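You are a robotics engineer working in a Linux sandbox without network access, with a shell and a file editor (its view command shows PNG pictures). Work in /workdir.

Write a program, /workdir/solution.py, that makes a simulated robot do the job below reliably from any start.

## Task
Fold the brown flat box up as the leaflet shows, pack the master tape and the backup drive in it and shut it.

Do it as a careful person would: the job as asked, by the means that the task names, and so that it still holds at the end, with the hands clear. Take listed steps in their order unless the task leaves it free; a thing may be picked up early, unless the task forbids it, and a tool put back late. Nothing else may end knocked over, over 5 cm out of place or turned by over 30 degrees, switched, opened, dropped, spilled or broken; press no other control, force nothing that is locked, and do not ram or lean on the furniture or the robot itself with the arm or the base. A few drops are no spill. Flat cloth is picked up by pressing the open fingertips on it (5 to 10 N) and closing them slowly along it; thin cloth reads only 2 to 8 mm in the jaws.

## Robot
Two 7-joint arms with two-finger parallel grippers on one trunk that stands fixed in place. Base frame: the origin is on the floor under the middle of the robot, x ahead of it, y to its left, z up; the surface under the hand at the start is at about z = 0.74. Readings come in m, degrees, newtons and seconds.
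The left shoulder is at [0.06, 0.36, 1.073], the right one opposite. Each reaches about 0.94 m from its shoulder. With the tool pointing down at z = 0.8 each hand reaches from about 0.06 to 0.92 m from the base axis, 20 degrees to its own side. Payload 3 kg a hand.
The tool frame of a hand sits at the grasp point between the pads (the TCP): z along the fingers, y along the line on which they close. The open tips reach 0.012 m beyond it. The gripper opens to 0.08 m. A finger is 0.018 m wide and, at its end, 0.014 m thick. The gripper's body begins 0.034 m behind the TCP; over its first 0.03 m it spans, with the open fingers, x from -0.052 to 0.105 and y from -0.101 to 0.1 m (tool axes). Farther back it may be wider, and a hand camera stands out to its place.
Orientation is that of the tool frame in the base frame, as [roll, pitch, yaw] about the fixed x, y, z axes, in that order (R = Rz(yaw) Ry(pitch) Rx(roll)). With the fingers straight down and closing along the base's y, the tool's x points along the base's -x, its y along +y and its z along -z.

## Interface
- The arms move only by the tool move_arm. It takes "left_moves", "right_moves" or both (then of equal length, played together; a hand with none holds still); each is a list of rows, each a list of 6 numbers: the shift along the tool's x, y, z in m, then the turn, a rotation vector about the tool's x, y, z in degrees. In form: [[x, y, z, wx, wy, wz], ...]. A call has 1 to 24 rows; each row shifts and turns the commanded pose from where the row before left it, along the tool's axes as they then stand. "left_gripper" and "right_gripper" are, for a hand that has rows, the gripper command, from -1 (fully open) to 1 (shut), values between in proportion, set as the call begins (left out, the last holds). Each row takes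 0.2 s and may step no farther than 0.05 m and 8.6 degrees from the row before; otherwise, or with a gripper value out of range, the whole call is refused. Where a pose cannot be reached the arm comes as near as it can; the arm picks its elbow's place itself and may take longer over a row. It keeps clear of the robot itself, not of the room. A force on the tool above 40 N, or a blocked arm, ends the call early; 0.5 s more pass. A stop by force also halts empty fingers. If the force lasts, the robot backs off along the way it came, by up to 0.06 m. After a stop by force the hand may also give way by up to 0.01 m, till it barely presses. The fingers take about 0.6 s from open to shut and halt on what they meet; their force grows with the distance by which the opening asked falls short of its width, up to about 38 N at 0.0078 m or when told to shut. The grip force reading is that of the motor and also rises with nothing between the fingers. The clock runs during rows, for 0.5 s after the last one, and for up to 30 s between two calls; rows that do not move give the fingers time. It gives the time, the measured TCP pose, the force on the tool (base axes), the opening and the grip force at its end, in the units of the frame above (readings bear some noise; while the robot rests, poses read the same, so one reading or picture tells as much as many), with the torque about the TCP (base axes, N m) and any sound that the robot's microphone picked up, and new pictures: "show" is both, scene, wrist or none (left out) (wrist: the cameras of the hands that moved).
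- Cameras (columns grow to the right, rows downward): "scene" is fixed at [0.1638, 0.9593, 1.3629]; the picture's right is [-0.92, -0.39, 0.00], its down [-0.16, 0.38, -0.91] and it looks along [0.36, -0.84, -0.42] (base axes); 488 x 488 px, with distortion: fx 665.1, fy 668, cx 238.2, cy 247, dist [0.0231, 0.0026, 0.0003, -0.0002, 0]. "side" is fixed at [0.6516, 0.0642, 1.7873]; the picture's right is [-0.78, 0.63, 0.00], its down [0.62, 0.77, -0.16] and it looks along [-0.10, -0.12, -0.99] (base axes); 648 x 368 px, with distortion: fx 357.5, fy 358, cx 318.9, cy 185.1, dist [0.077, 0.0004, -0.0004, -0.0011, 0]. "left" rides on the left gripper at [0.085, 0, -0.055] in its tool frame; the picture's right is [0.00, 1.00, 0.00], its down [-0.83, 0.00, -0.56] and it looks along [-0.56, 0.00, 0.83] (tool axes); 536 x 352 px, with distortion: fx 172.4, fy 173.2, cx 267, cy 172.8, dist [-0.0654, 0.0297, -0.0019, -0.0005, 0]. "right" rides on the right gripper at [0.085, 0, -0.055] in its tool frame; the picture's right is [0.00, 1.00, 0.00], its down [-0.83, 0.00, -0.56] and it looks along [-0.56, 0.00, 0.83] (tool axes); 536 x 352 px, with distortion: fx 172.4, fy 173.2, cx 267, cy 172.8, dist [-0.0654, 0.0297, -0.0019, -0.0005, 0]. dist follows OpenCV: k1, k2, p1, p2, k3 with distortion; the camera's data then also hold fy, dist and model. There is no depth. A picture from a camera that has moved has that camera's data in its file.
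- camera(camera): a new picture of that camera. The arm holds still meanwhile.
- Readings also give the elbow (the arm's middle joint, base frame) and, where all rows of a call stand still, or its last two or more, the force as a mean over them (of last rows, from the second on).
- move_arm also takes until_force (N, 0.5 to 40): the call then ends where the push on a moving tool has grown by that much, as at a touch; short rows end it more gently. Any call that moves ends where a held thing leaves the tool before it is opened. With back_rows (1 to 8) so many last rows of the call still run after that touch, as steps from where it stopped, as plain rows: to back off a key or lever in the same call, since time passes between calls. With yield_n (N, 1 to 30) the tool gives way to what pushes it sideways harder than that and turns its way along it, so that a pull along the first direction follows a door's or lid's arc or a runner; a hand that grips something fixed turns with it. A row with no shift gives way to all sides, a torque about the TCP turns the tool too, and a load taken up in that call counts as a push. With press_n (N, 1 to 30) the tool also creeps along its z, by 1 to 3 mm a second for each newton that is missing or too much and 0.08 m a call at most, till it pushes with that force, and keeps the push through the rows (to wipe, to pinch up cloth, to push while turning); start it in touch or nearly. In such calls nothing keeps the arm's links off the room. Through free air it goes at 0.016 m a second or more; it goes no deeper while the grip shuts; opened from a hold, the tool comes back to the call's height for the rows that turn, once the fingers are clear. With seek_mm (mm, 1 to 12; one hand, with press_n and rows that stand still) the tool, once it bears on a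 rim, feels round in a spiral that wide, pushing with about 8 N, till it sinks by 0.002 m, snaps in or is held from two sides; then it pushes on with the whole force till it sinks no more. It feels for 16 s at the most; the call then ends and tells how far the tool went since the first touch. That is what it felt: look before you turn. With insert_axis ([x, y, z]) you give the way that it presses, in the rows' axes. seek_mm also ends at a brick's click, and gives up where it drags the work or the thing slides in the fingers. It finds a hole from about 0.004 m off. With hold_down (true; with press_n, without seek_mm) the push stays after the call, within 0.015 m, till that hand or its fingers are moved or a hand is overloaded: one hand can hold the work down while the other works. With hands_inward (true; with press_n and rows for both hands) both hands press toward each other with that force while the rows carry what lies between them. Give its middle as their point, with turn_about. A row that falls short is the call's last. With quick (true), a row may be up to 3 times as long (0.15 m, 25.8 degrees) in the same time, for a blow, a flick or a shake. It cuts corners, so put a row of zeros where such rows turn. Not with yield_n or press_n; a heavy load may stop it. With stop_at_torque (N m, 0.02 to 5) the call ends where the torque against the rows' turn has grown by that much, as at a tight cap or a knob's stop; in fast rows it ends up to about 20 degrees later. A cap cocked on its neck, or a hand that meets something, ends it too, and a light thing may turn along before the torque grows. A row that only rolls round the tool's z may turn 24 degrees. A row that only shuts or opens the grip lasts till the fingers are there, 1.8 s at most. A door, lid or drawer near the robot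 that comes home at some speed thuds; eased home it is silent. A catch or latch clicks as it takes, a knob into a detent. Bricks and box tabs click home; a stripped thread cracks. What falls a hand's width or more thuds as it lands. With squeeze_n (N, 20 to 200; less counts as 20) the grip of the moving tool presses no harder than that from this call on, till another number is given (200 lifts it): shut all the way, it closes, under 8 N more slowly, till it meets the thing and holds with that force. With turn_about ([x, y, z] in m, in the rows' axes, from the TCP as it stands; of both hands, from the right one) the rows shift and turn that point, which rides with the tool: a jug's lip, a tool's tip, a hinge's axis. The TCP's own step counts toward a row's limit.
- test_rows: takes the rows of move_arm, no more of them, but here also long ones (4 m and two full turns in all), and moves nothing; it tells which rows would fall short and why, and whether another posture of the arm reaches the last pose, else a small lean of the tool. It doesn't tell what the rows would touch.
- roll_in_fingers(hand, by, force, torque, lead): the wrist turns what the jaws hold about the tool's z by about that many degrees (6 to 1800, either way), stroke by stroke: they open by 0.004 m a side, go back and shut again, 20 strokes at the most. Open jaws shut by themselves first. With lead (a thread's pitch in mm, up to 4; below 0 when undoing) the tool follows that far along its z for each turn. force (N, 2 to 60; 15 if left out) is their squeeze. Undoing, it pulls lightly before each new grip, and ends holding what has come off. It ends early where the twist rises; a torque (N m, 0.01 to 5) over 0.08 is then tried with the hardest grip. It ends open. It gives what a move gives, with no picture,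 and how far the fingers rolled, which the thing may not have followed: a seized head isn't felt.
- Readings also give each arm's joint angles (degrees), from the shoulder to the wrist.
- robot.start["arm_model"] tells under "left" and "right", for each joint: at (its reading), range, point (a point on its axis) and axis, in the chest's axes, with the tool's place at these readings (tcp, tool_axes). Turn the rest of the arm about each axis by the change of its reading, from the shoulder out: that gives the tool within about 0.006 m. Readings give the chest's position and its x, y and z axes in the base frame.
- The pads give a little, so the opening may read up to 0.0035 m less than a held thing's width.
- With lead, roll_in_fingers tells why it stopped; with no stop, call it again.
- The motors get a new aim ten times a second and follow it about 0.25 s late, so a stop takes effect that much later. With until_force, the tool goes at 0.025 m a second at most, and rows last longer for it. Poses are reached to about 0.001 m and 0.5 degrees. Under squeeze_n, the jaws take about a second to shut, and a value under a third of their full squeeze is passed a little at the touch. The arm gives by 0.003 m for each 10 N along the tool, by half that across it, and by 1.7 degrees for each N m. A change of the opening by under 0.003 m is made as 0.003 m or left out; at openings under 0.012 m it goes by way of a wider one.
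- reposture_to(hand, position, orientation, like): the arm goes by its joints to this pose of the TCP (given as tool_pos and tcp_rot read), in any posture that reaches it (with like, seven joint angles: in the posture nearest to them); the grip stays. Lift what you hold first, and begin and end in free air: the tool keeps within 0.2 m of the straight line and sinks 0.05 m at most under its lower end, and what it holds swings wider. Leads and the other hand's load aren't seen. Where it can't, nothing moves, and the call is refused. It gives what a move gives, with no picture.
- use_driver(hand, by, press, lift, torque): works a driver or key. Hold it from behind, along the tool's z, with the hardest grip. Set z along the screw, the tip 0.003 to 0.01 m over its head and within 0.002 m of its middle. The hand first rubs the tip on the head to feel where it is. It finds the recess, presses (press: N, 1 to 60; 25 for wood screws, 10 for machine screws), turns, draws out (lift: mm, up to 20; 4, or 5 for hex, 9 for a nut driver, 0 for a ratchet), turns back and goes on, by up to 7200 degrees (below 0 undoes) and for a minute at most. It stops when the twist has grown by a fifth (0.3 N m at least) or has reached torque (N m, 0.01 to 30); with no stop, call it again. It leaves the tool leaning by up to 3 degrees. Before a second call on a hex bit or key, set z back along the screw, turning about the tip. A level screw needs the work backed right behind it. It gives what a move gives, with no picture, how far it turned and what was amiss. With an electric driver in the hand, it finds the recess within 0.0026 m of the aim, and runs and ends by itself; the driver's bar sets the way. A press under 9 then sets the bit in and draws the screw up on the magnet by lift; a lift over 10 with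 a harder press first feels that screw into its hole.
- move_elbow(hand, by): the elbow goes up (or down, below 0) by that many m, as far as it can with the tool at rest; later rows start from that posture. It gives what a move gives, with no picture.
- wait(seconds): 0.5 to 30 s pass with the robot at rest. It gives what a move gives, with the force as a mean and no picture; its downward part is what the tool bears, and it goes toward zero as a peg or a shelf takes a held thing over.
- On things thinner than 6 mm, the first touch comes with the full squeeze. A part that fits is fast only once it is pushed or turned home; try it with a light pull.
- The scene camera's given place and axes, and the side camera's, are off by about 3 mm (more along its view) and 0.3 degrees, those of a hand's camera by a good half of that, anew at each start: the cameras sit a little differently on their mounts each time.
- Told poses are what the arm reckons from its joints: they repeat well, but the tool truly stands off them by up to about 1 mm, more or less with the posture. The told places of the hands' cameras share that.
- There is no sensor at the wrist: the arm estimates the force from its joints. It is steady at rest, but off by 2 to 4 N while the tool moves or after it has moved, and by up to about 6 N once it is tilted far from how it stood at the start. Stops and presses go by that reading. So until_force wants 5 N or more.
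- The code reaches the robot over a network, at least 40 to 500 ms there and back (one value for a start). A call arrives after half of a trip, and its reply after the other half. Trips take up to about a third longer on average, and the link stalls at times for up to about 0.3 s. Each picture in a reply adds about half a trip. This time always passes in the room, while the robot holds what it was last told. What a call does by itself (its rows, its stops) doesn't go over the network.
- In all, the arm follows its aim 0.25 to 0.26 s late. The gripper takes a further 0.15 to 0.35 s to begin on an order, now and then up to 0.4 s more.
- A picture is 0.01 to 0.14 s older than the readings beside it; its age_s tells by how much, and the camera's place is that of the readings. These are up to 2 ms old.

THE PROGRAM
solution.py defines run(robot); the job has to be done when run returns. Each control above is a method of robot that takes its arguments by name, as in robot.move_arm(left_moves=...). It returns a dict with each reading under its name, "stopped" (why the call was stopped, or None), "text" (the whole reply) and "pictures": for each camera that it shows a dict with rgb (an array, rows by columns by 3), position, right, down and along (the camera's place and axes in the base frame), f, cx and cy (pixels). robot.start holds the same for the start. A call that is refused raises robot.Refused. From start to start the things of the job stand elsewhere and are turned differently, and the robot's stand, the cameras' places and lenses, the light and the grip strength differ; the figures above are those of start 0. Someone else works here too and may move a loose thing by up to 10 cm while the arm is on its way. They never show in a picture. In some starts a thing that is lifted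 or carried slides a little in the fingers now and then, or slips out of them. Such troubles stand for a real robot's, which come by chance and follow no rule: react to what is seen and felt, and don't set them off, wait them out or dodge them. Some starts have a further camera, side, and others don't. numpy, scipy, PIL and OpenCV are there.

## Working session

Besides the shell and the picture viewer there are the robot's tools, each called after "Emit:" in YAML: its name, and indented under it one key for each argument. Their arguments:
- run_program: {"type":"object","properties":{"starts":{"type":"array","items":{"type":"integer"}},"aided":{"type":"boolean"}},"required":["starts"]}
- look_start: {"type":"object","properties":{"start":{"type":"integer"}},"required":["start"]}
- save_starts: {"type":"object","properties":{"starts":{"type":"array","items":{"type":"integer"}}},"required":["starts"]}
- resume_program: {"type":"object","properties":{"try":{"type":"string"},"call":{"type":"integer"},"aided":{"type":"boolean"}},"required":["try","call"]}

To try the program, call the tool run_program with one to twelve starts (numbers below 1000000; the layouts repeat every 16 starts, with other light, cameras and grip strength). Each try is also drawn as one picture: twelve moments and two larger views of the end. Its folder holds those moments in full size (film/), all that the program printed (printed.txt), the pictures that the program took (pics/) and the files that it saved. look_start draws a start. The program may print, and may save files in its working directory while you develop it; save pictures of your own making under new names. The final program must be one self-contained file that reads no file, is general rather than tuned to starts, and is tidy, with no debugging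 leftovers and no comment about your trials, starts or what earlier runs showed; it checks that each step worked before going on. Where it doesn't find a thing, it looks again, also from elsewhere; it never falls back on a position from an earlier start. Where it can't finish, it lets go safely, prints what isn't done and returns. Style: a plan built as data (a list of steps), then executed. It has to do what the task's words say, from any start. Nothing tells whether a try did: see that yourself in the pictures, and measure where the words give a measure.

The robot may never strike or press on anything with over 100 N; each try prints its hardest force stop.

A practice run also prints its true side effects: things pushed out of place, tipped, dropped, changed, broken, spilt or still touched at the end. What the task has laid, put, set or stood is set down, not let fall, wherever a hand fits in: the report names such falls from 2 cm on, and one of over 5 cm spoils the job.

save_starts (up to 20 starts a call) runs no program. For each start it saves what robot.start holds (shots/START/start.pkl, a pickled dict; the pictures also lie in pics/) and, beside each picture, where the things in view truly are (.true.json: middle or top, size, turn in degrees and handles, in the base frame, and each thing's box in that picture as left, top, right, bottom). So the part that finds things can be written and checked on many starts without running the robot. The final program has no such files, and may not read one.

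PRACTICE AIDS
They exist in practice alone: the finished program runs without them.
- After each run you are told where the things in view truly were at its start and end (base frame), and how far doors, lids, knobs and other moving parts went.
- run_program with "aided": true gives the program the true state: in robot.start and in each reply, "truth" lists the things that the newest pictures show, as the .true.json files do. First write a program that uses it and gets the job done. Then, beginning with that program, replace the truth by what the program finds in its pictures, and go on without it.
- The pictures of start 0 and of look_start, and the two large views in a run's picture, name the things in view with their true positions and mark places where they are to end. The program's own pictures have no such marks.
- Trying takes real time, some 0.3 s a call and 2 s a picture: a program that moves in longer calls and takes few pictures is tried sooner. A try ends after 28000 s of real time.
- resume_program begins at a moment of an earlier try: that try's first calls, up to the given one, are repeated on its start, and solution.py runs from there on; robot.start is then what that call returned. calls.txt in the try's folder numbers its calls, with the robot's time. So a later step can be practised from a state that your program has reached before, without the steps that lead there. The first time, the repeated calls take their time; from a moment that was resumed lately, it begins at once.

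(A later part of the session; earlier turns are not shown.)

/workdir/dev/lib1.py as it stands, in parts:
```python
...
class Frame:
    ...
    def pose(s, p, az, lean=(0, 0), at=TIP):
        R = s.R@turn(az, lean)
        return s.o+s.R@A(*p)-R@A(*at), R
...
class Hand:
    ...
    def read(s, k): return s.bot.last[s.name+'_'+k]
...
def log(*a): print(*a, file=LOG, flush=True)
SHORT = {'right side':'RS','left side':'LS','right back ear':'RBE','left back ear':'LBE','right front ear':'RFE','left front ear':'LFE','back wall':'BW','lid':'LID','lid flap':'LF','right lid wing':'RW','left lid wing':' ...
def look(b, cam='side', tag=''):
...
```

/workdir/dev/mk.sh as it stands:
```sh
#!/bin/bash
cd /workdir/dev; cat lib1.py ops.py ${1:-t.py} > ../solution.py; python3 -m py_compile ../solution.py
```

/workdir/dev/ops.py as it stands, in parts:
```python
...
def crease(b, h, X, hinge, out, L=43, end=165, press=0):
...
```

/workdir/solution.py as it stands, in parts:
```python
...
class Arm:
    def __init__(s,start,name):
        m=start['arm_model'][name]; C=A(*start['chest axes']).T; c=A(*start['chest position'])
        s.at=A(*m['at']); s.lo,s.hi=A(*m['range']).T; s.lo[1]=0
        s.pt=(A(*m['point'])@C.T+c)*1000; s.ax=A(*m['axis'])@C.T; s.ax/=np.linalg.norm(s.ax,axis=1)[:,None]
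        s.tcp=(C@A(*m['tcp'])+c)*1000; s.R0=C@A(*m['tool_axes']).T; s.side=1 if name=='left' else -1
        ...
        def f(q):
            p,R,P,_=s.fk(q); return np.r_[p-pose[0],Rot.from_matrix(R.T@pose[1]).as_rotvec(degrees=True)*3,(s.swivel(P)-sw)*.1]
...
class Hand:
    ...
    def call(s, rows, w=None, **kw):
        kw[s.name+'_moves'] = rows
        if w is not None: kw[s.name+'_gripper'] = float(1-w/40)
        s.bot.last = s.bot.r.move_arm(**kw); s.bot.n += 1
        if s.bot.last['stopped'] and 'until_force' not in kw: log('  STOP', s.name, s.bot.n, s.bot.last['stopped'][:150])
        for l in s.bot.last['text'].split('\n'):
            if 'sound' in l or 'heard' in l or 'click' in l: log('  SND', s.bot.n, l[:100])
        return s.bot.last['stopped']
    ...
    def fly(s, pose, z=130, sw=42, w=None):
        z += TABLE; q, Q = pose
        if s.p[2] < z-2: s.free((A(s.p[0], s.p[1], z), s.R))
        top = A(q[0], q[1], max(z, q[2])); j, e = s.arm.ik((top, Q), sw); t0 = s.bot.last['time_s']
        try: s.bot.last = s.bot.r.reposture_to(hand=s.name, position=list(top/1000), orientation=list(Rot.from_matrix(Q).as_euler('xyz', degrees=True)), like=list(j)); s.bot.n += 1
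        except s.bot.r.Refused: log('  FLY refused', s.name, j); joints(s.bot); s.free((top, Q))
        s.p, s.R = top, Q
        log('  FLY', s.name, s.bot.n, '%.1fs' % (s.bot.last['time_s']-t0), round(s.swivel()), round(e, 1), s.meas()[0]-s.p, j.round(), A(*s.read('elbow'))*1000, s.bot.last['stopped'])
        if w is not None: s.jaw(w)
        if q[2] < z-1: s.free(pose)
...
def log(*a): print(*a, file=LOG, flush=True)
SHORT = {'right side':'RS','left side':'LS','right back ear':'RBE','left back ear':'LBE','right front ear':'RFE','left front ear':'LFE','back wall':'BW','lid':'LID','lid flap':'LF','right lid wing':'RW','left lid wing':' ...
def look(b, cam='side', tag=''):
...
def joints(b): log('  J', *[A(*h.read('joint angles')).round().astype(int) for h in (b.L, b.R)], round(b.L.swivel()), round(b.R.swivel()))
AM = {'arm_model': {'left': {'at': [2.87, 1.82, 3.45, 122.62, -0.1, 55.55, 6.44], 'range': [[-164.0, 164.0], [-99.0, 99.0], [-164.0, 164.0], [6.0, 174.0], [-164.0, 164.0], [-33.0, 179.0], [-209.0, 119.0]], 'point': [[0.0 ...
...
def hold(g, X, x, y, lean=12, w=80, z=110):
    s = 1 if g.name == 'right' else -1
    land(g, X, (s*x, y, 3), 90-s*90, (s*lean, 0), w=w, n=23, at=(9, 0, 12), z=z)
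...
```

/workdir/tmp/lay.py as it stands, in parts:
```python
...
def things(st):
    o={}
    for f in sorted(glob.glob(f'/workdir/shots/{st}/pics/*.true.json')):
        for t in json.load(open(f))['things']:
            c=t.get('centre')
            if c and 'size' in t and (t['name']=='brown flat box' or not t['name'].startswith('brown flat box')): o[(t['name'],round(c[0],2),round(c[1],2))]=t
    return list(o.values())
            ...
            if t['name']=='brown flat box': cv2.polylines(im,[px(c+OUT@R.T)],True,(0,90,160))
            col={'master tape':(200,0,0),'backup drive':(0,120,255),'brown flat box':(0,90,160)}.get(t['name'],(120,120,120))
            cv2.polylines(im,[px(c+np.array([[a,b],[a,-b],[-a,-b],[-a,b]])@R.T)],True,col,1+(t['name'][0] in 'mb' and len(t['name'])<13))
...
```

```bash
mkdir -p /workdir/src; cd /workdir/src; cat > 1_geo.py <<'E'
"""Fold a flat mailer box, pack a master tape and a backup drive in it and shut it.

Lengths are in mm, angles in degrees, forces in N. The box's frame has its origin on the table under
the middle of the base, x across the box and y towards the lid.
"""
import itertools
import math
from collections import Counter, namedtuple
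from contextlib import suppress

import cv2
import numpy as np
from scipy.optimize import least_squares
from scipy.spatial.transform import Rotation


class Trouble(Exception):
    """A move or a look did not go as planned."""


# ---------------------------------------------------------------------------------------- geometry

UP = np.array([0.0, 0.0, 1.0])
TIP = (0, 0, 12)      # tool frame: the middle of the finger ends
TOE = (-9, 0, 12)     # their edge on the far side from the camera
HEEL = (9, 0, 12)     # their edge on the camera's side


def vec(*values):
    return np.array(values, float)


def sin(angle):
    return np.sin(np.radians(angle))


def cos(angle):
    return np.cos(np.radians(angle))


def heading(angle):
    return vec(cos(angle), sin(angle), 0)


def wrap(angle):
    return (angle + 180) % 360 - 180


def unit(v):
    return v / np.maximum(np.linalg.norm(v, axis=-1, keepdims=True), 1e-9)


def rotation(rotvec):
    return Rotation.from_rotvec(rotvec, degrees=True).as_matrix()


def tool_axes(facing, lean=(0, 0)):
    """Fingers down, the camera on the side `facing`, the wrist leaning towards +x and +y by `lean`."""
    return rotation([-lean[1], lean[0], 0]) @ rotation(UP * facing) @ np.diag([1.0, -1, -1])


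def tool_angles(axes, middle):
    """The inverse of tool_axes, as [facing, lean x, lean y], with facing within 180 of `middle`."""
    up = -axes[:, 2]
    lean = unit(up[:2]) * math.degrees(math.atan2(math.hypot(up[0], up[1]), up[2]))
    x = rotation([lean[1], -lean[0], 0]) @ axes[:, 0]
    return vec(middle + wrap(math.degrees(math.atan2(x[1], x[0])) - middle), *lean)


Pose = namedtuple('Pose', 'p axes')


def stance(point, facing, lean=(0, 0), at=TIP):
    """The pose of the tool that puts its point `at` on `point`."""
    axes = tool_axes(facing, lean[:2])
    return Pose(vec(*point) - axes @ at, axes)


def raised(pose, z):
    return Pose(vec(pose.p[0], pose.p[1], z), pose.axes)


class Frame:
    """A place on the table. Called with a pose in its own axes, it gives that pose in the robot's."""

    def __init__(self, x, y, yaw, z):
        self.origin, self.axes = vec(x, y, z), rotation(UP * yaw)

    def __call__(self, pose):
        return Pose(self.origin + self.axes @ pose.p, self.axes @ pose.axes)

    def local(self, pose):
        return Pose(self.axes.T @ (pose.p - self.origin), self.axes.T @ pose.axes)


# ------------------------------------------------------------------------------------------ things

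# A panel leaves its parent in the direction `out`, at a crease that lies `hinge` from the origin in
# that direction. Its outline is convex and is given as it lies in the flat blank.
Panel = namedtuple('Panel', 'parent out hinge outline')


def both_sides(*half):
    return list(half) + [(-x, y) for x, y in reversed(half)]


def box_panels():
    panels = {
        'base': Panel(None, 0, 0, both_sides((86.5, -76.5), (86.5, 76.5))),
        'front wall': Panel('base', -90, 76.5, both_sides((86, -119), (86, -76.5))),
        'wall top': Panel('front wall', -90, 119, both_sides((83, -126), (83, -119))),
        'inner wall': Panel('wall top', -90, 126, both_sides((80.5, -167.5), (82.5, -126))),
        'back wall': Panel('base', 90, 76.5, both_sides((86, 76.5), (86, 119.5))),
        'lid': Panel('back wall', 90, 119.5, both_sides((82.3, 119.5), (82.3, 262.5))),
        'flap': Panel('lid', 90, 262.5, both_sides((77, 262.5), (66, 296.5))),
    }
    side = [(86.5, -73), (129.5, -73), (129.5, 73), (86.5, 73)]
    front_ear = [(89, -73), (89, -128), (117, -128), (127, -109), (127, -73)]
    back_ear = [(89, 73), (127, 73), (127, 103), (118, 122), (89, 122)]
    wing = [(82.3, 123), (92, 127), (100, 135), (116, 161), (116, 245), (82.3, 257)]
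    for name, sign, out in (('left', -1, 180), ('right', 1, 0)):
        panels[f'{name} side'] = Panel('base', out, 86.5, np.multiply(side, (sign, 1)))
        panels[f'{name} front ear'] = Panel(f'{name} side', -90, 73, np.multiply(front_ear, (sign, 1)))
        panels[f'{name} back ear'] = Panel(f'{name} side', 90, 73, np.multiply(back_ear, (sign, 1)))
        panels[f'{name} wing'] = Panel('lid', out, 82.3, np.multiply(wing, (sign, 1)))
    return panels


PANELS = box_panels()

# Colours are log(red / green), log(blue / green) and log brightness, less those of the table.
TABLE, CARD = vec(0, 0, 0), vec(0.31, -0.165, 0.05)
ORANGE, BLUE, LABEL = vec(0.74, -0.45, -0.1), vec(0.02, 0.2, -0.3), vec(0.12, 0.1, 0.5)
SHADED_CARD, GREY = vec(0.45, -0.28, -0.7), vec(0.15, 0.03, -0.3)
COLOURS = np.array([TABLE, CARD, SHADED_CARD, ORANGE, BLUE, LABEL, GREY])

Goods = namedtuple('Goods', 'length width height colour')
GOODS = {'master tape': Goods(80, 56, 17, BLUE), 'backup drive': Goods(100, 50, 18, ORANGE)}


class Thing:
    """A tree of flat panels. Its state is a dict of x, y, yaw, z and the angle of each crease."""

    def __init__(self, name, panels, thickness, colour, shows):
        self.name, self.panels, self.thickness, self.colour = name, panels, thickness, colour
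        self.shows = vec(*shows)  # how much each of COLOURS speaks for this thing
        self.names = list(panels)
        self.state = dict.fromkeys(['x', 'y', 'yaw', 'z'] + self.names[1:], 0.0)
        self.corners, faces, samples = [], [], []
        for index, panel in enumerate(panels.values()):
            ring = np.c_[panel.outline, np.zeros(len(panel.outline))]
            self.corners.append(np.r_[ring, ring + UP * thickness])
            planes = [(*UP, thickness), (*-UP, 0)]
            for a, b in zip(ring, np.roll(ring, -1, 0)):
                normal = unit(np.cross(b - a, UP))
                normal *= np.sign(normal @ (a - ring.mean(0)))
                planes.append((*normal, normal @ a))
                count = max(1, round(np.linalg.norm(b - a) / 6))
                samples += [(index, *(a + (b - a) * (i + 0.5) / count + UP * z), *unit(b - a))
                            for i in range(count) for z in (0, thickness)]
            faces.append(planes + planes[:1] * (8 - len(planes)))
        self.faces, samples = np.array(faces), np.array(samples)
        self.owner, self.points, self.tangents = samples[:, 0].astype(int), samples[:, 1:4], samples[:, 4:]

    @property
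    def place(self):
        return vec(self.state['x'], self.state['y'], self.state['yaw'])

    @property
    def frame(self):
        return Frame(*self.place, self.state['z'])

    def placed(self, state):
        """The axes and the shift that take each panel from the flat blank to where it is."""
        frame = Frame(state['x'], state['y'], state['yaw'], state['z'])
        moves = [(frame.axes, frame.origin)]
        for name in self.names[1:]:
            panel = self.panels[name]
            axes, shift = moves[self.names.index(panel.parent)]
            fold = rotation(heading(panel.out - 90) * state[name])
            hinge = heading(panel.out) * panel.hinge + UP * self.thickness / 2
            moves.append((axes @ fold, shift + axes @ (hinge - fold @ hinge)))
        return np.array([m[0] for m in moves]), np.array([m[1] for m in moves])

    def rim(self, state, which=slice(None)):
        """Points along the edges of the panels, and the direction of the edge at each."""
        axes, shifts = (a[self.owner[which]] for a in self.placed(state))
        return (np.einsum('nij,nj->ni', axes, self.points[which]) + shifts,
                np.einsum('nij,nj->ni', axes, self.tangents[which]))

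    def hulls(self, state):
        return [corners @ axes.T + shift for corners, axes, shift in zip(self.corners, *self.placed(state))]

    def hanging_on(self, creases):
        """For each panel, whether one of these creases moves it."""
        moved = set(creases)
        for name, panel in self.panels.items():
            if panel.parent in moved:
                moved.add(name)
        return np.array([name in moved for name in self.names])

    def cast(self, state, eye, rays, ground):
        """How far each ray gets, and the colour that it should show."""
        axes, shifts = self.placed(state)
        normals = np.einsum('pij,pfj->pfi', axes, self.faces[..., :3])
        gaps = self.faces[..., 3] + np.einsum('pfi,pi->pf', normals, shifts - eye)
        slopes = (rays @ normals.reshape(-1, 3).T + 1e-12).reshape(len(rays), *gaps.shape)
        reach = gaps / slopes
        entries = np.where(slopes < 0, reach, -np.inf)
        depth = entries.max(2)
        depth[(depth < 0) | (depth > np.where(slopes > 0, reach, np.inf).min(2))] = np.inf
        ray, panel = np.arange(len(rays)), depth.argmin(1)
        face, depth = entries[ray, panel].argmax(1), depth[ray, panel]
        light = np.where(face < 2, 0.45 + 0.55 * np.clip(normals[panel, face, 2], 0, 1), 0.6)
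        return depth, np.where(np.isfinite(depth)[:, None], self.colour + np.outer(np.log(light), UP), ground)


def new_box():
    return Thing('box', PANELS, 3, CARD, (0, 1, 1, 0.5, 0.3, 0.3, 0.2))


def new_goods(name):
    length, width, height, colour = GOODS[name]
    top = Panel(None, 0, 0, both_sides((length / 2, -width / 2), (length / 2, width / 2)))
    shows = (0, 0, 0.3, 1, 0, 0.5, 0.3) if colour is ORANGE else (0, 0, 0, 0, 1, 0.8, 0.4)
    return Thing(name, {'body': top}, height, colour, shows)


E
cat > 2_see.py <<'E'
# ------------------------------------------------------------------------------------------ seeing

CELL = 4  # the table is mapped in cells of this size, from this corner on
CORNER = vec(100, -1000)
GRID = np.stack(np.meshgrid(np.arange(100, 1150, CELL), np.arange(-1000, 800, CELL), indexing='ij'), -1)
CONTRAST = vec(2.5, 2.5, 0.8)  # hue counts for more than brightness, which shadows change


def grid_at(z):
    return np.dstack([GRID, np.full(GRID.shape[:2], z)])


def fill_hull(image, points, value=1):
    hull = cv2.convexHull(np.round(np.clip(points, -9999, 9999) * 16).astype(np.int32))
    cv2.fillConvexPoly(image, hull, value, shift=4)


class Lens:
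    """What is learnt about a hand's camera: how it sits on its mount and how it shows the table."""

    def __init__(self):
        self.mount = np.zeros(6)  # a shift and a turn, in the camera's axes
        self.table_colour = None

    def colours(self, rgb):
        red, green, blue = np.log(cv2.GaussianBlur(rgb.astype(np.float32), (0, 0), 0.7) + 3).transpose(2, 0, 1)
        image = np.dstack([red - green, blue - green, (red + green) / 2])
        if self.table_colour is None:
            pixels = image.reshape(-1, 3)
            greenness = -pixels[:, :2].sum(1)
            colour = np.median(pixels[greenness > np.percentile(greenness, 85)], 0)
            for _ in range(4):
                colour = np.median(pixels[np.linalg.norm(pixels[:, :2] - colour[:2], axis=1) < 0.08], 0)
            self.table_colour = colour
        return image - self.table_colour


class View:
    """One picture of a hand's camera. Pixels that show the hand itself are blanked."""

    def __init__(self, picture, lens, tool, opening):
        self.picture, self.lens, self.f = picture, lens, picture['f']
        self.image = lens.colours(np.asarray(picture['rgb']))
        hand = np.zeros(self.image.shape[:2], np.uint8)
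        for side in (-1, 1):
            finger = [(x, side * (opening / 2 + y), z) for x in (-12, 12)
                      for y, z in ((-2, 14), (17, 14), (-2, -12), (42, -35), (8, -35))]
            fill_hull(hand, self.pixels(tool.p + finger @ tool.axes.T))
        hand[int(self.pixels(tool.p + tool.axes @ (22, 0, -33))[1]):] = 1
        smooth = cv2.GaussianBlur(self.image, (0, 0), 0.8)
        self.kinds = np.linalg.norm(smooth[:, :, None, :2] - COLOURS[:, :2], axis=3).argmin(2)
        self.blank = hand > 0
        self.image[self.blank] = np.nan

    def camera(self, mount=None):
        mount = self.lens.mount if mount is None else mount
        axes = np.array([self.picture[key] for key in ('right', 'down', 'along')]).T
        return vec(*self.picture['position']) * 1000 + axes @ mount[:3], axes @ rotation(mount[3:])

    def pixels(self, points):
        eye, axes = self.camera()
        x, y, z = np.moveaxis((points - eye) @ axes, -1, 0)
        x, y = (np.clip(v / np.maximum(z, 1e-3), -9, 9) for v in (x, y))
        k1, k2, p1, p2, k3 = self.picture.get('dist', [0] * 5)
        r = x * x + y * y
        scale = 1 + r * (k1 + r * (k2 + r * k3))
        u = self.picture['cx'] + self.f * (x * scale + 2 * p1 * x * y + p2 * (r + 2 * x * x))
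        v = self.picture['cy'] + self.picture.get('fy', self.f) * (y * scale + p1 * (r + 2 * y * y) + 2 * p2 * x * y)
        return np.where(((z > 0) & (r < 9))[..., None], np.stack([u, v], -1), -99).astype(np.float32)

    def sample(self, image, points):
        return cv2.remap(image, self.pixels(points), None, cv2.INTER_LINEAR, borderValue=(np.nan,) * 4)

    def likeness(self, shows, points):
        """How much the picture speaks for a thing at each point, from 0 to 1; NaN where it isn't seen."""
        return self.sample(np.where(self.blank, np.nan, shows[self.kinds]).astype(np.float32), points)


# Edges that a view should show: which rim points, the ray to the edge that was found near each, the
# direction across it, how far off it lay in pixels, and how strong it is, from 0 to 1.
Edges = namedtuple('Edges', 'which rays across offset strength')


def find_edges(thing, state, view, panels, window, ground):
    """Look for the edges of these panels within `window` pixels of where the state puts them."""
    which = np.flatnonzero(panels[thing.owner])
    points, tangents = thing.rim(state, which)
    eye, axes = view.camera()
    rays, distance = unit(points - eye), np.linalg.norm(points - eye, axis=1)
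    across = unit(np.cross(tangents, rays))
    near, before = thing.cast(state, eye, rays - across * 0.7 / view.f, ground)
    far, after = thing.cast(state, eye, rays + across * 0.7 / view.f, ground)
    change = (after - before) * CONTRAST
    size = np.linalg.norm(change, axis=1)
    offsets = np.arange(-window - 1, window + 1.1, 0.5)
    profile = view.sample(view.image, eye + rays[:, None] + across[:, None] * offsets[:, None] / view.f)
    slope = np.einsum('nsk,nk->ns', profile[:, 4:] - profile[:, :-4], change * CONTRAST)
    slope, offsets = slope / np.maximum(size, 0.5)[:, None] ** 2, offsets[2:-2]
    shown = (size > 0.2) & (np.minimum(near, far) > distance - 4) & np.isfinite(slope[:, len(offsets) // 2])
    slope = np.nan_to_num(slope[shown])
    best = (slope * np.exp(-0.5 * (offsets / window) ** 2)).argmax(1)
    peak = np.maximum(slope, 1e-6) ** 3 * (abs(offsets - offsets[best, None]) < 1.6)
    offset = peak @ offsets / peak.sum(1)
    rays = rays[shown] + across[shown] * offset[:, None] / view.f
    across = unit(across[shown] - rays * (offset / view.f)[:, None])
    strength = np.clip(slope[np.arange(len(best)), best] / 0.4, 0, 1) * np.minimum(size[shown] / 0.5, 1)
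    return Edges(which[shown], rays @ axes, across @ axes, offset, strength)


def fit(thing, state, views, spread, panels, windows, ground=TABLE, lens=None):
    """Move the keys of `spread` (and the mount of `lens`) until the edges of `panels` match the views."""
    keys = list(spread)
    start = vec(*[state[key] for key in keys], *(lens.mount if lens else ()))
    sigma = vec(*spread.values(), *((2, 2, 2, 0.2, 0.2, 0.2) if lens else ()))
    values = start.copy()

    def misses(values, found):
        trial, mount = {**state, **dict(zip(keys, values))}, values[len(keys):] if lens else None
        out = []
        for view, edges in zip(views, found):
            eye, axes = view.camera(mount)
            rays = unit(thing.rim(trial, edges.which)[0] - eye) @ axes
            out.append((rays * edges.across).sum(1) * view.f)
        return np.concatenate(out)

    for window in windows:
        found = [find_edges(thing, state, view, panels, window, ground) for view in views]
        strength = np.concatenate([edges.strength for edges in found])
        miss = misses(values, found)
        jacobian = np.array([misses(values + step, found) - miss for step in np.eye(len(values)) * 0.01]).T / 0.01
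        step = np.zeros(len(values))
        for scale in (window, window / 2, window / 4, max(window / 8, 0.5)):
            weight = 0.3 * strength ** 2 / (1 + ((miss + jacobian @ step) / scale) ** 2)
            step = -np.linalg.solve((jacobian.T * weight) @ jacobian + np.diag(sigma ** -2),
                                    (jacobian.T * weight) @ miss + (values - start) / sigma ** 2)
        values += step
        state = {**state, **dict(zip(keys, values))}
        if lens:
            lens.mount = values[len(keys):].copy()
    return state


def support(thing, state, views, panels, ground=TABLE):
    """For each edge point that the views should show, how well they do, from 0 to 1."""
    found = [find_edges(thing, state, view, panels, 2, ground) for view in views]
    return np.concatenate([edges.strength * np.exp(-(edges.offset / 1.8) ** 2) for edges in found])


def search(thing, state, views, yaws, radius):
    """The state, within `radius` of the given one, whose silhouette best matches the views' colours."""
    half = int(max(np.linalg.norm(c[:, :2], axis=1).max() for c in thing.corners) / CELL) + 8
    plane, here = state['z'] + thing.thickness, vec(state['x'], state['y'])
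    maps = [np.nan_to_num(view.likeness(thing.shows, grid_at(plane)) - 0.4) for view in views]
    best, top = state, -np.inf
    for yaw in yaws:
        score, hulls = 0, thing.hulls({**state, 'yaw': yaw})
        for view, seen in zip(views, maps):
            eye, shape = view.camera()[0], np.zeros((2 * half + 1,) * 2, np.uint8)
            for hull in hulls:
                shadow = eye + (hull - eye) * ((eye[2] - plane) / np.maximum(eye[2] - hull[:, 2:], 20))
                fill_hull(shape, (shadow[:, 1::-1] - here[::-1]) / CELL + half)
            ring = cv2.dilate(shape, np.ones((7, 7), np.uint8)) - shape
            score = score + cv2.filter2D(seen, -1, shape / (shape.sum() + 1) - ring / (ring.sum() + 1))
        score[np.linalg.norm(GRID - here, axis=2) > radius] = -np.inf
        if score.max() > top:
            top, (x, y) = score.max(), GRID.reshape(-1, 2)[score.argmax()]
            best = {**state, 'x': x, 'y': y, 'yaw': yaw}
    return best


def recognise(thing, views, creases=None, radius=120, turn=24, ground=TABLE):
    """The state that the views show, and the share of its edges that they bear out.

    `creases` gives the range of each crease whose angle is in doubt.
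    """
    creases, state = creases or {}, thing.state
    loose = thing.hanging_on(creases)
    everything = np.ones_like(loose)
    place = {'x': 10, 'y': 10, 'yaw': 5}

    def best(states, panels):
        return max(states, key=lambda s: (support(thing, s, views, panels, ground) - 0.3).sum())

    starts = [state, search(thing, state, views, state['yaw'] + np.arange(-turn, turn + 1, 6), radius)]
    state = best([fit(thing, s, views, place, ~loose, (10, 6, 3, 2), ground) for s in starts], ~loose)
    if creases:
        angles = dict.fromkeys(creases, 20)
        tries = itertools.product(*[np.linspace(a, b, 2 + int((b - a) / 14)) for a, b in creases.values()])
        state = best([fit(thing, {**state, **dict(zip(creases, t))}, views, angles, loose, (7, 4, 2), ground)
                      for t in tries], loose)
        state = fit(thing, state, views, {**place, **angles}, everything, (3, 2), ground)
    borne_out = support(thing, state, views, everything, ground)
    return state, borne_out.sum() / max(len(borne_out), len(thing.points) / 25)


E
cat > /workdir/tmp/v1.py <<'E'
import sys,time,pickle; sys.path.insert(0,'/workdir/tmp')
exec(open('/workdir/src/1_geo.py').read()+open('/workdir/src/2_see.py').read())
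from lay import things
np.set_printoptions(precision=1,suppress=True,linewidth=200)
def views_of(s):
    o=[]
    for n in ('left','right'):
        tool=Pose(vec(*s[n+'_tool_pos'])*1000,Rotation.from_euler('xyz',s[n+'_tcp_rot'],degrees=True).as_matrix())
        o.append(View(s['pictures'][n],Lens(),tool,s[n+'_grip_width']*1000))
    return o
if __name__=='__main__':
  for st in range(16):
    s=pickle.load(open(f'/workdir/shots/{st}/start.pkl','rb')); T={t['name']:t for t in things(st)}; V=views_of(s); o=[]; t0=time.time()
    for th,n in ((new_box(),'brown flat box'),(new_goods('master tape'),'master tape'),(new_goods('backup drive'),'backup drive')):
        th.state.update(x=550,y=0,z=740); S,q=recognise(th,V,radius=600,turn=180 if n[1]=='r' else 90); t=T[n]
        e=vec(S['x'],S['y'],S['yaw'])-vec(t['centre'][0]*1000,t['centre'][1]*1000,t['yaw']); e[2]=wrap(e[2]) if n[1]=='r' else wrap(2*e[2])/2
        o+=[e,round(q,2)]
    print(st,*o,'%.1fs'%(time.time()-t0))
E
python3 /workdir/tmp/v1.py
```

```text
0 [-3.2 -2.8  0.3] 0.74 [1.2 0.5 0.1] 0.75 [ 0.1 -0.5 -0.7] 0.72 2.0s
1 [ 0.9 -1.5 -0.6] 0.8 [-3.7 -1.8  1.1] 0.8 [-2.5 -0.3  0.7] 0.85 2.0s
2 [-1.5 -3.4 -0.5] 0.77 [226.  247.9  -7.1] 0.47 [-3.9 -1.6  1.1] 0.77 1.9s
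3 [-0.5 -4.5 -0.1] 0.65 [ 1.4 -0.6  0.7] 0.82 [ 0.5 -0.6 -0.2] 0.8 1.9s
4 [-0.  -2.3  0.2] 0.82 [250.  324.3 -44. ] 0.58 [-1.5 -1.1 -0.5] 0.84 1.9s
5 [-3.6 -0.1  0.4] 0.72 [-2.5 -1.   0.2] 0.79 [-4.3 -0.5 -1.1] 0.81 1.8s
6 [ 2.4 -1.6 -0.6] 0.79 [-0.5 -3.6 -1.7] 0.91 [ 0.4 -0.5  0.4] 0.86 1.9s
7 [-0.3  0.1 -0.7] 0.83 [ 0.5 -0.6  0.4] 0.76 [ 0.2 -1.5 -0.5] 0.78 2.0s
8 [-3.7 -0.7 -0.3] 0.7 [-0.   1.  -0.6] 0.78 [-2.2  0.1 -0.7] 0.81 2.1s
9 [-0.1 -0.9  0.5] 0.74 [264.7 291.6 -47. ] 0.55 [-2.  -0.9 -0.6] 0.84 2.0s
10 [-4.6 -0.7 -0.1] 0.75 [-4.  -1.9 -4.7] 0.83 [-3.8 -2.1  0.1] 0.76 2.0s
11 [-1.1  0.3 -0.3] 0.73 [-4.5  1.   0.7] 0.94 [-2.   0.3 -0.4] 0.8 2.0s
12 [ 1.1 -1.5  0.2] 0.8 [-0.7 -1.6 -3.4] 0.79 [-1.1 -1.1  0.3] 0.76 1.9s
13 [ 0.7 -1.4 -0.4] 0.79 [-1.8 -1.2  1.6] 0.8 [-1.3 -2.1 -0. ] 0.8 2.0s
14 [-0.9 -2.1  0.3] 0.77 [ 1.1 -0.2  3.4] 0.85 [-2.1 -0.4  0.2] 0.81 1.9s
15 [-0.3 -2.5 -0.4] 0.8 [212.3 252.1 -56.9] 0.47 [-1.5 -0.5 -0.7] 0.8 2.0s
```

```bash
cd /workdir; sed -n '/^def drag/,/^def /p' runs/018_start0/solution.py | head -24; grep -h "land" runs/057_start0/log.txt runs/036_start0/log.txt | head; grep -h -E "push|end|LOOK" runs/057_start0/log.txt | cut -c1-120 | head -24
```

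```text
def drag(b, G):
    h = b.R
    for i in range(3):
        X = look(b)
        if np.linalg.norm(X.o-G.o) < 6 and abs(X.yaw-G.yaw) < 3: break
        land(h, X, (0, 40, 3), -90, w=80, n=14, hold=False, z=60)
        p, Q = G.pose((0, 38, 3), -90); p[2] = h.p[2]
        h.go((p, Q), step=8, deg=2, press_n=14, insert_axis=h.axis()); h.sync()
        h.up(60)
def pry(b, h, X, edge, out, az, roll=26):
20 land r p [ 54.1 190.7   3.1] F [ 4.5 -6.8 22.5] w80.1
35 land l p [-54.4 189.    2.2] F [-5.1 -4.8 22. ] w79.8
9 land r p [58.6 22.   3. ] F [ 4.9 -4.2 21.9] w80.1
37 land l p [-57.7  22.3   2.2] F [-5.9 -4.9 23. ] w80.1
LOOK 1  box 410 -29 y-90 t0 LBE=79 RBE=84 LW=78 RW=78 LF=20 LS=91 RS=91 IW=91 WT=88 FW=89
6 push l p [-40.8 252.5  26.1] F [-0.3  4.9  0.3] w0.0
6 end l p [-40.8 252.5  26.1] F [-0.3  4.9  0.3] w0.0
LOOK 7  box 410 -29 y-90 t0 LF=117 LBE=79 RBE=84 LID=2 LW=78 RW=78 LS=91 RS=91 IW=91 WT=88 FW=89
LOOK 11  box 410 -29 y-90 t0 LF=58 LBE=79 RBE=84 LW=78 RW=78 LS=91 RS=91 WT=88 IW=91 FW=89
23 push l p [-57.8 189.9  11.8] F [-4.4  0.8  4.6] w0.0
24 end l p [-56.3 190.    6.2] F [-1.3 -1.6 12.6] w0.0
LOOK 25  box 410 -29 y-90 t0 LW=172 RW=78 LF=58 LBE=79 RBE=84 LS=91 RS=91 IW=91 WT=88 FW=89
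LOOK 28  box 410 -29 y-90 t0 LW=96 RW=78 LBE=79 RBE=84 LF=58 LS=91 RS=91 IW=91
39 push r p [ 57.2 186.   10.9] F [1.6 1.2 2.1] w0.0
40 end r p [ 56.2 186.1   6.6] F [ 2.2 -0.6 14.5] w0.0
LOOK 41  box 410 -29 y-90 t0 RW=172 LW=96 LF=58 RBE=84 LBE=79 RS=91 LS=91 IW=91 WT=88 FW=89
LOOK 44  box 410 -29 y-90 t0 RW=96 LW=96 LF=58 LBE=79 RBE=84 RS=91 LS=91 IW=91 WT=88 FW=89
LOOK 55  box 406 -30 y-89 t0 LW=89 RS=91 LID=37 LBE=85 IW=92 WT=87 FW=89 LF=58 BW=46 RBE=87 LS=89 RW=96
LOOK 57  box 406 -30 y-89 t0 LW=90 RS=91 LID=5 IW=92 WT=87 LBE=90 FW=89 LS=89 LF=58 RBE=90 BW=91 RW=96
LOOK 59  box 406 -30 y-89 t0 LW=90 RS=91 LBE=85 LID=51 IW=92 WT=87 FW=89 LS=89 BW=45 LF=58 RBE=87 RW=96
LOOK 61  box 414 -30 y-91 t1 LW=91 RS=90 LID=36 LBE=84 IW=92 WT=87 FW=89 LF=58 BW=40 RBE=86 LS=89 RW=96
LOOK 64  box 410 -29 y-90 t0 RS=90 LW=91 IW=92 WT=87 FW=89 LID=20 LBE=84 RBE=85 LF=58 LS=89 BW=36 RW=96
```

```bash
cd /workdir/src; cat > 3_room.py <<'E'
# ---------------------------------------------------------------------------------------- the room

LEFT, RIGHT = 'left', 'right'
OTHER = {LEFT: RIGHT, RIGHT: LEFT}
SIDE = {LEFT: -1, RIGHT: 1}         # the box's x on the side of each hand
FACING = {LEFT: 85, RIGHT: 255}     # the middle of the facings that each wrist can turn to
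HAND_BALLS = np.array([(0, -47, 4, 11), (0, 47, 4, 11), (0, -78, -62, 30), (0, 78, -62, 30), (92, 0, -67, 20),
                       (-38, 0, -65, 20), (0, 0, -150, 55), (0, 0, -210, 75)])  # x, y, z and radius
LOW = 28            # things up to this height are low
HOVER = 130         # a hand travels this high over the box,
ALOFT = 310         # and this high over everything


def distances(taken):
    """The distance of each cell from the taken ones, negative inside them."""
    outside, inside = (cv2.distanceTransform(m.astype(np.uint8), cv2.DIST_L2, 5) for m in (~taken, taken))
    return np.clip(outside - inside, -200, 200) * CELL


def footprint(hulls, margin=0):
    cells = np.zeros(GRID.shape[:2], np.uint8)
    for hull in hulls:
        fill_hull(cells, (hull[:, 1::-1] - CORNER[::-1]) / CELL)
    return distances(cells > 0) <= margin


class Needs:
    """The room that some work takes, in the frame of the thing that is worked on.

    `stances` are pairs of a hand and a pose, `outline` is the thing's own extent and `feet` are the
    points that need the table under them.
    """

    def __init__(self, stances=(), outline=(), feet=()):
        self.stances, self.feet = list(stances), np.reshape(feet, (-1, 2))
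        balls = [np.c_[pose.p + HAND_BALLS[:, :3] @ pose.axes.T, HAND_BALLS[:, 3]] for _, pose in stances]
        self.balls = np.concatenate(balls + [np.array([(x, y, 0, 5) for x, y in outline]).reshape(-1, 4)])


def outline(thing, angles):
    """Points round the thing as it is seen from above, in its own frame."""
    points = np.concatenate(thing.hulls({**angles, 'x': 0, 'y': 0, 'yaw': 0, 'z': 0}))
    ring = cv2.convexHull(points[:, :2].astype(np.float32))[:, 0]
    return np.concatenate([np.linspace(a, b, 1 + int(np.linalg.norm(b - a) / 30), endpoint=False)
                           for a, b in zip(ring, np.roll(ring, -1, 0))])


class Room:
    """The table's edge and what stands on the table, carved out of several views."""

    def __init__(self, views, box, goods, shoulders):
        self.shoulders, z = shoulders, box.state['z']
        free = np.zeros((2, *GRID.shape[:2]), bool)
        for view in views:
            clear = cv2.morphologyEx((view.kinds == 0).astype(np.uint8), cv2.MORPH_OPEN, np.ones((3, 3)))
            blank = np.zeros_like(clear)
            for hull in box.hulls(box.state):
                fill_hull(blank, view.pixels(hull))
            for level, (height, image) in enumerate(((0, clear), (45, clear | cv2.dilate(blank, np.ones((5, 5)))))):
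                free[level] |= view.sample(np.float32(image * ~view.blank), grid_at(z + height)) > 0.5
        table = GRID[cv2.erode(free[0].astype(np.uint8), np.ones((9, 9))) > 0]
        self.edge, self.wall = np.percentile(table, 0.3, axis=0) - 4 * CELL
        free[0] |= footprint(box.hulls(box.state), 8) | footprint([t.hulls(t.state)[0] for t in goods], 8)
        free[0] |= (GRID[..., 0] < self.edge + 12) & (GRID[..., 0] > 190) & (GRID[..., 1] > self.wall)
        self.fixed_low, self.fixed_tall = (cv2.morphologyEx(np.uint8(taken), cv2.MORPH_OPEN, np.ones((2, 2))) > 0
                                           for taken in (~free[0], ~free[0] & ~free[1]))
        self.mind()

    def mind(self, low=False, tall=False):
        """From now on, keep clear of these cells too."""
        self.low, self.tall = distances(self.fixed_low | low | tall), distances(self.fixed_tall | tall)

    @staticmethod
    def read(cells, points):
        index = np.clip(np.round((points[..., :2] - CORNER) / CELL), 0, np.subtract(cells.shape, 1)).astype(int)
        return cells[index[..., 0], index[..., 1]]

    def margins(self, needs, places):
        """For each place (x, y, yaw), what is to spare: from low things, tall things, the edge, in reach."""
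        c, s = cos(places[:, 2:]), sin(places[:, 2:])

        def spread(points):
            x, y = np.reshape(points, (-1, np.shape(points)[-1])).T[:2]
            return np.stack([places[:, :1] + c * x - s * y, places[:, 1:2] + s * x + c * y], -1)

        balls, bottom, radius = spread(needs.balls), needs.balls[:, 2] - needs.balls[:, 3], needs.balls[:, 3]
        reach = []
        for hand, pose in needs.stances:
            back = -pose.axes[:, 2]
            flange = pose.p + 207 * back
            arm = np.c_[spread(flange)[:, 0], np.full(len(places), flange[2])] - self.shoulders[hand]
            axis = np.c_[spread(back)[:, 0] - places[:, :2], np.full(len(places), back[2])]
            span = np.linalg.norm(arm - 88 * unit(arm - axis * (arm * axis).sum(1)[:, None]), axis=1)
            facing = places[:, 2] + tool_angles(pose.axes, 0)[0]
            reach += [695 - span, span - 250, 2 * (150 - abs(wrap(facing - FACING[hand])))]
        kinds = ((self.read(self.low, balls) - radius - 8)[:, bottom < LOW], self.read(self.tall, balls) - radius - 12,
                 spread(needs.feet)[..., 0] - self.edge - 12, np.reshape(reach, (-1, len(places))).T)
        return np.stack([kind.min(1, initial=99) for kind in kinds], 1)

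    def margin(self, needs, place):
        return self.margins(needs, np.array([place])).min()

    def places(self, yaws):
        return np.array(list(itertools.product(np.arange(self.edge - 30, 850, 10), range(-400, 560, 10), yaws)))

    def route(self, needs, start, goal, care=(1, 1, 1, 1)):
        """Places that lead from start to goal by way of one other, and the least margins along them."""
        goal = vec(goal[0], goal[1], start[2] + wrap(goal[2] - start[2]))
        shifts = range(-160, 161, 40)
        turns = (-0.5, 0, 0.5)
        ways = (start + goal) / 2 + [(x, y, t * (goal[2] - start[2])) for x in shifts for y in shifts for t in turns]
        ways = np.concatenate([np.linspace(start, ways, 9, axis=1)[:, 1:], np.linspace(ways, goal, 9, axis=1)[:, 1:]], 1)
        margins = self.margins(needs, ways.reshape(-1, 3)).reshape(len(ways), -1, 4)
        steps = np.linalg.norm(np.diff(ways, axis=1, prepend=start + 0 * ways[:, :1]) * (1, 1, 2), axis=2)
        best = (steps * (1 + np.maximum(12 - margins, 0) ** 2 @ care / 30) + steps ** 2 / 500).sum(1).argmin()
        return ways[best], margins[best]


E
cat > 4_arm.py <<'E'
# ---------------------------------------------------------------------------------------- the arms

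class Arm:
    """The joints of one arm, for choosing a posture with the elbow raised and a little outward."""

    def __init__(self, start, name):
        model, chest = start['arm_model'][name], vec(*start['chest axes']).T
        origin = vec(*start['chest position'])
        self.side, self.at = -SIDE[name], vec(*model['at'])
        self.least, self.most = vec(*model['range']).T + [[8], [-8]]
        self.least[1] = 8
        self.points = (vec(*model['point']) @ chest.T + origin) * 1000
        self.axes = unit(vec(*model['axis']) @ chest.T)
        self.tool = Pose((chest @ model['tcp'] + origin) * 1000, chest @ vec(*model['tool_axes']).T)

    def forward(self, joints):
        """The tool's pose and the places of the joints."""
        axes, shift, places = np.eye(3), np.zeros(3), []
        for turn, point in zip(rotation(self.axes * (joints - self.at)[:, None]), self.points):
            places.append(axes @ point + shift)
            axes, shift = axes @ turn, shift + axes @ (point - turn @ point)
        return Pose(axes @ self.tool.p + shift, axes @ self.tool.axes), places

    def swivel(self, places):
        """How far the elbow is swung outward from straight above the line from shoulder to wrist."""
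        line, elbow = unit(places[5] - places[0]), places[3] - places[0]
        sideways = unit(np.cross(UP, line))
        return self.side * math.degrees(math.atan2(elbow @ sideways, elbow @ np.cross(line, sideways)))

    def posture(self, pose, wall):
        def misses(joints):
            tool, places = self.forward(joints)
            turn = Rotation.from_matrix(tool.axes.T @ pose.axes).as_rotvec(degrees=True)
            return np.r_[tool.p - pose.p, 3 * turn, (self.swivel(places) - 42) / 10,
                         max(0, wall + 130 - places[3][1]) / 10]

        roll = self.side * (tool_angles(pose.axes, 180 - 90 * self.side)[0] - 180) + 40
        guess = np.clip(vec(20, 20, 20, 120, 0, 50, roll), self.least + 1, self.most - 1)
        return least_squares(misses, guess, bounds=(self.least, self.most), max_nfev=60).x


class Link:
    """The line to the robot, with its last reply and the clicks heard so far."""

    def __init__(self, robot):
        self.robot, self.last, self.clicks = robot, robot.start, 0

    def call(self, control, **arguments):
        try:
            reply = getattr(self.robot, control)(**arguments)
        except self.robot.Refused as refusal:
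            raise Trouble(f'{control} was refused: {refusal}') from refusal
        self.last = {**self.last, **reply}
        self.clicks += sum(line.count('click') for line in reply['text'].splitlines() if 'heard' in line)
        return reply


class Hand:
    """One hand, moved by poses in the robot's frame. `aim` is the pose that it was last sent to."""

    def __init__(self, link, name):
        self.link, self.name = link, name
        self.arm, self.lens = Arm(link.last, name), Lens()
        self.aim = self.pose

    def reading(self, key):
        return self.link.last[f'{self.name}_{key}']

    @property
    def pose(self):
        return Pose(vec(*self.reading('tool_pos')) * 1000,
                    Rotation.from_euler('xyz', self.reading('tcp_rot'), degrees=True).as_matrix())

    @property
    def opening(self):
        return self.reading('grip_width') * 1000

    def view(self):
        picture = self.link.call('camera', camera=self.name)['pictures'][self.name]
        return View(picture, self.lens, self.pose, self.opening)

    def send(self, rows, jaws=None, **options):
        """One call of move_arm; says whether it was stopped. Only a stop that was asked for is no trouble."""
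        options[f'{self.name}_moves'] = [[float(v) for v in row] for row in rows]
        if jaws is not None:
            options[f'{self.name}_gripper'] = float(np.clip(1 - jaws / 40, -1, 1))
        if 'press_n' in options:
            options['insert_axis'] = [float(v) for v in -self.aim.axes[2]]
        stopped = self.link.call('move_arm', **options)['stopped']
        if stopped or 'press_n' in options:
            self.aim = self.pose
        if stopped and 'until_force' not in options:
            raise Trouble(f'the {self.name} hand {stopped}')
        return bool(stopped)

    def go(self, *poses, step=40, turn=7.5, jaws=None, **options):
        """Pass through the poses in rows of at most `step` and `turn`; says whether it stopped at a touch."""
        rows, at = [], self.aim
        for pose in poses:
            a, b = (np.r_[q.p, tool_angles(q.axes, FACING[self.name])] for q in (at, pose))
            count = max(np.linalg.norm((b - a)[:3]) / step, np.linalg.norm((b - a)[3:]) / turn)
            for value in np.linspace(a, b, max(1, math.ceil(count - 1e-6)) + 1)[1:]:
                to = Pose(value[:3], tool_axes(value[3], value[4:]))
                rows.append(np.r_[at.axes.T @ (to.p - at.p) / 1000,
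                                  Rotation.from_matrix(at.axes.T @ to.axes).as_rotvec(degrees=True)])
                at = to
        for first in range(0, len(rows), 24):
            if self.send(rows[first:first + 24], jaws, **options):
                return True
        self.aim = self.pose if 'press_n' in options else at
        if np.linalg.norm(self.pose.p - at.p) > 18:
            self.aim = self.pose
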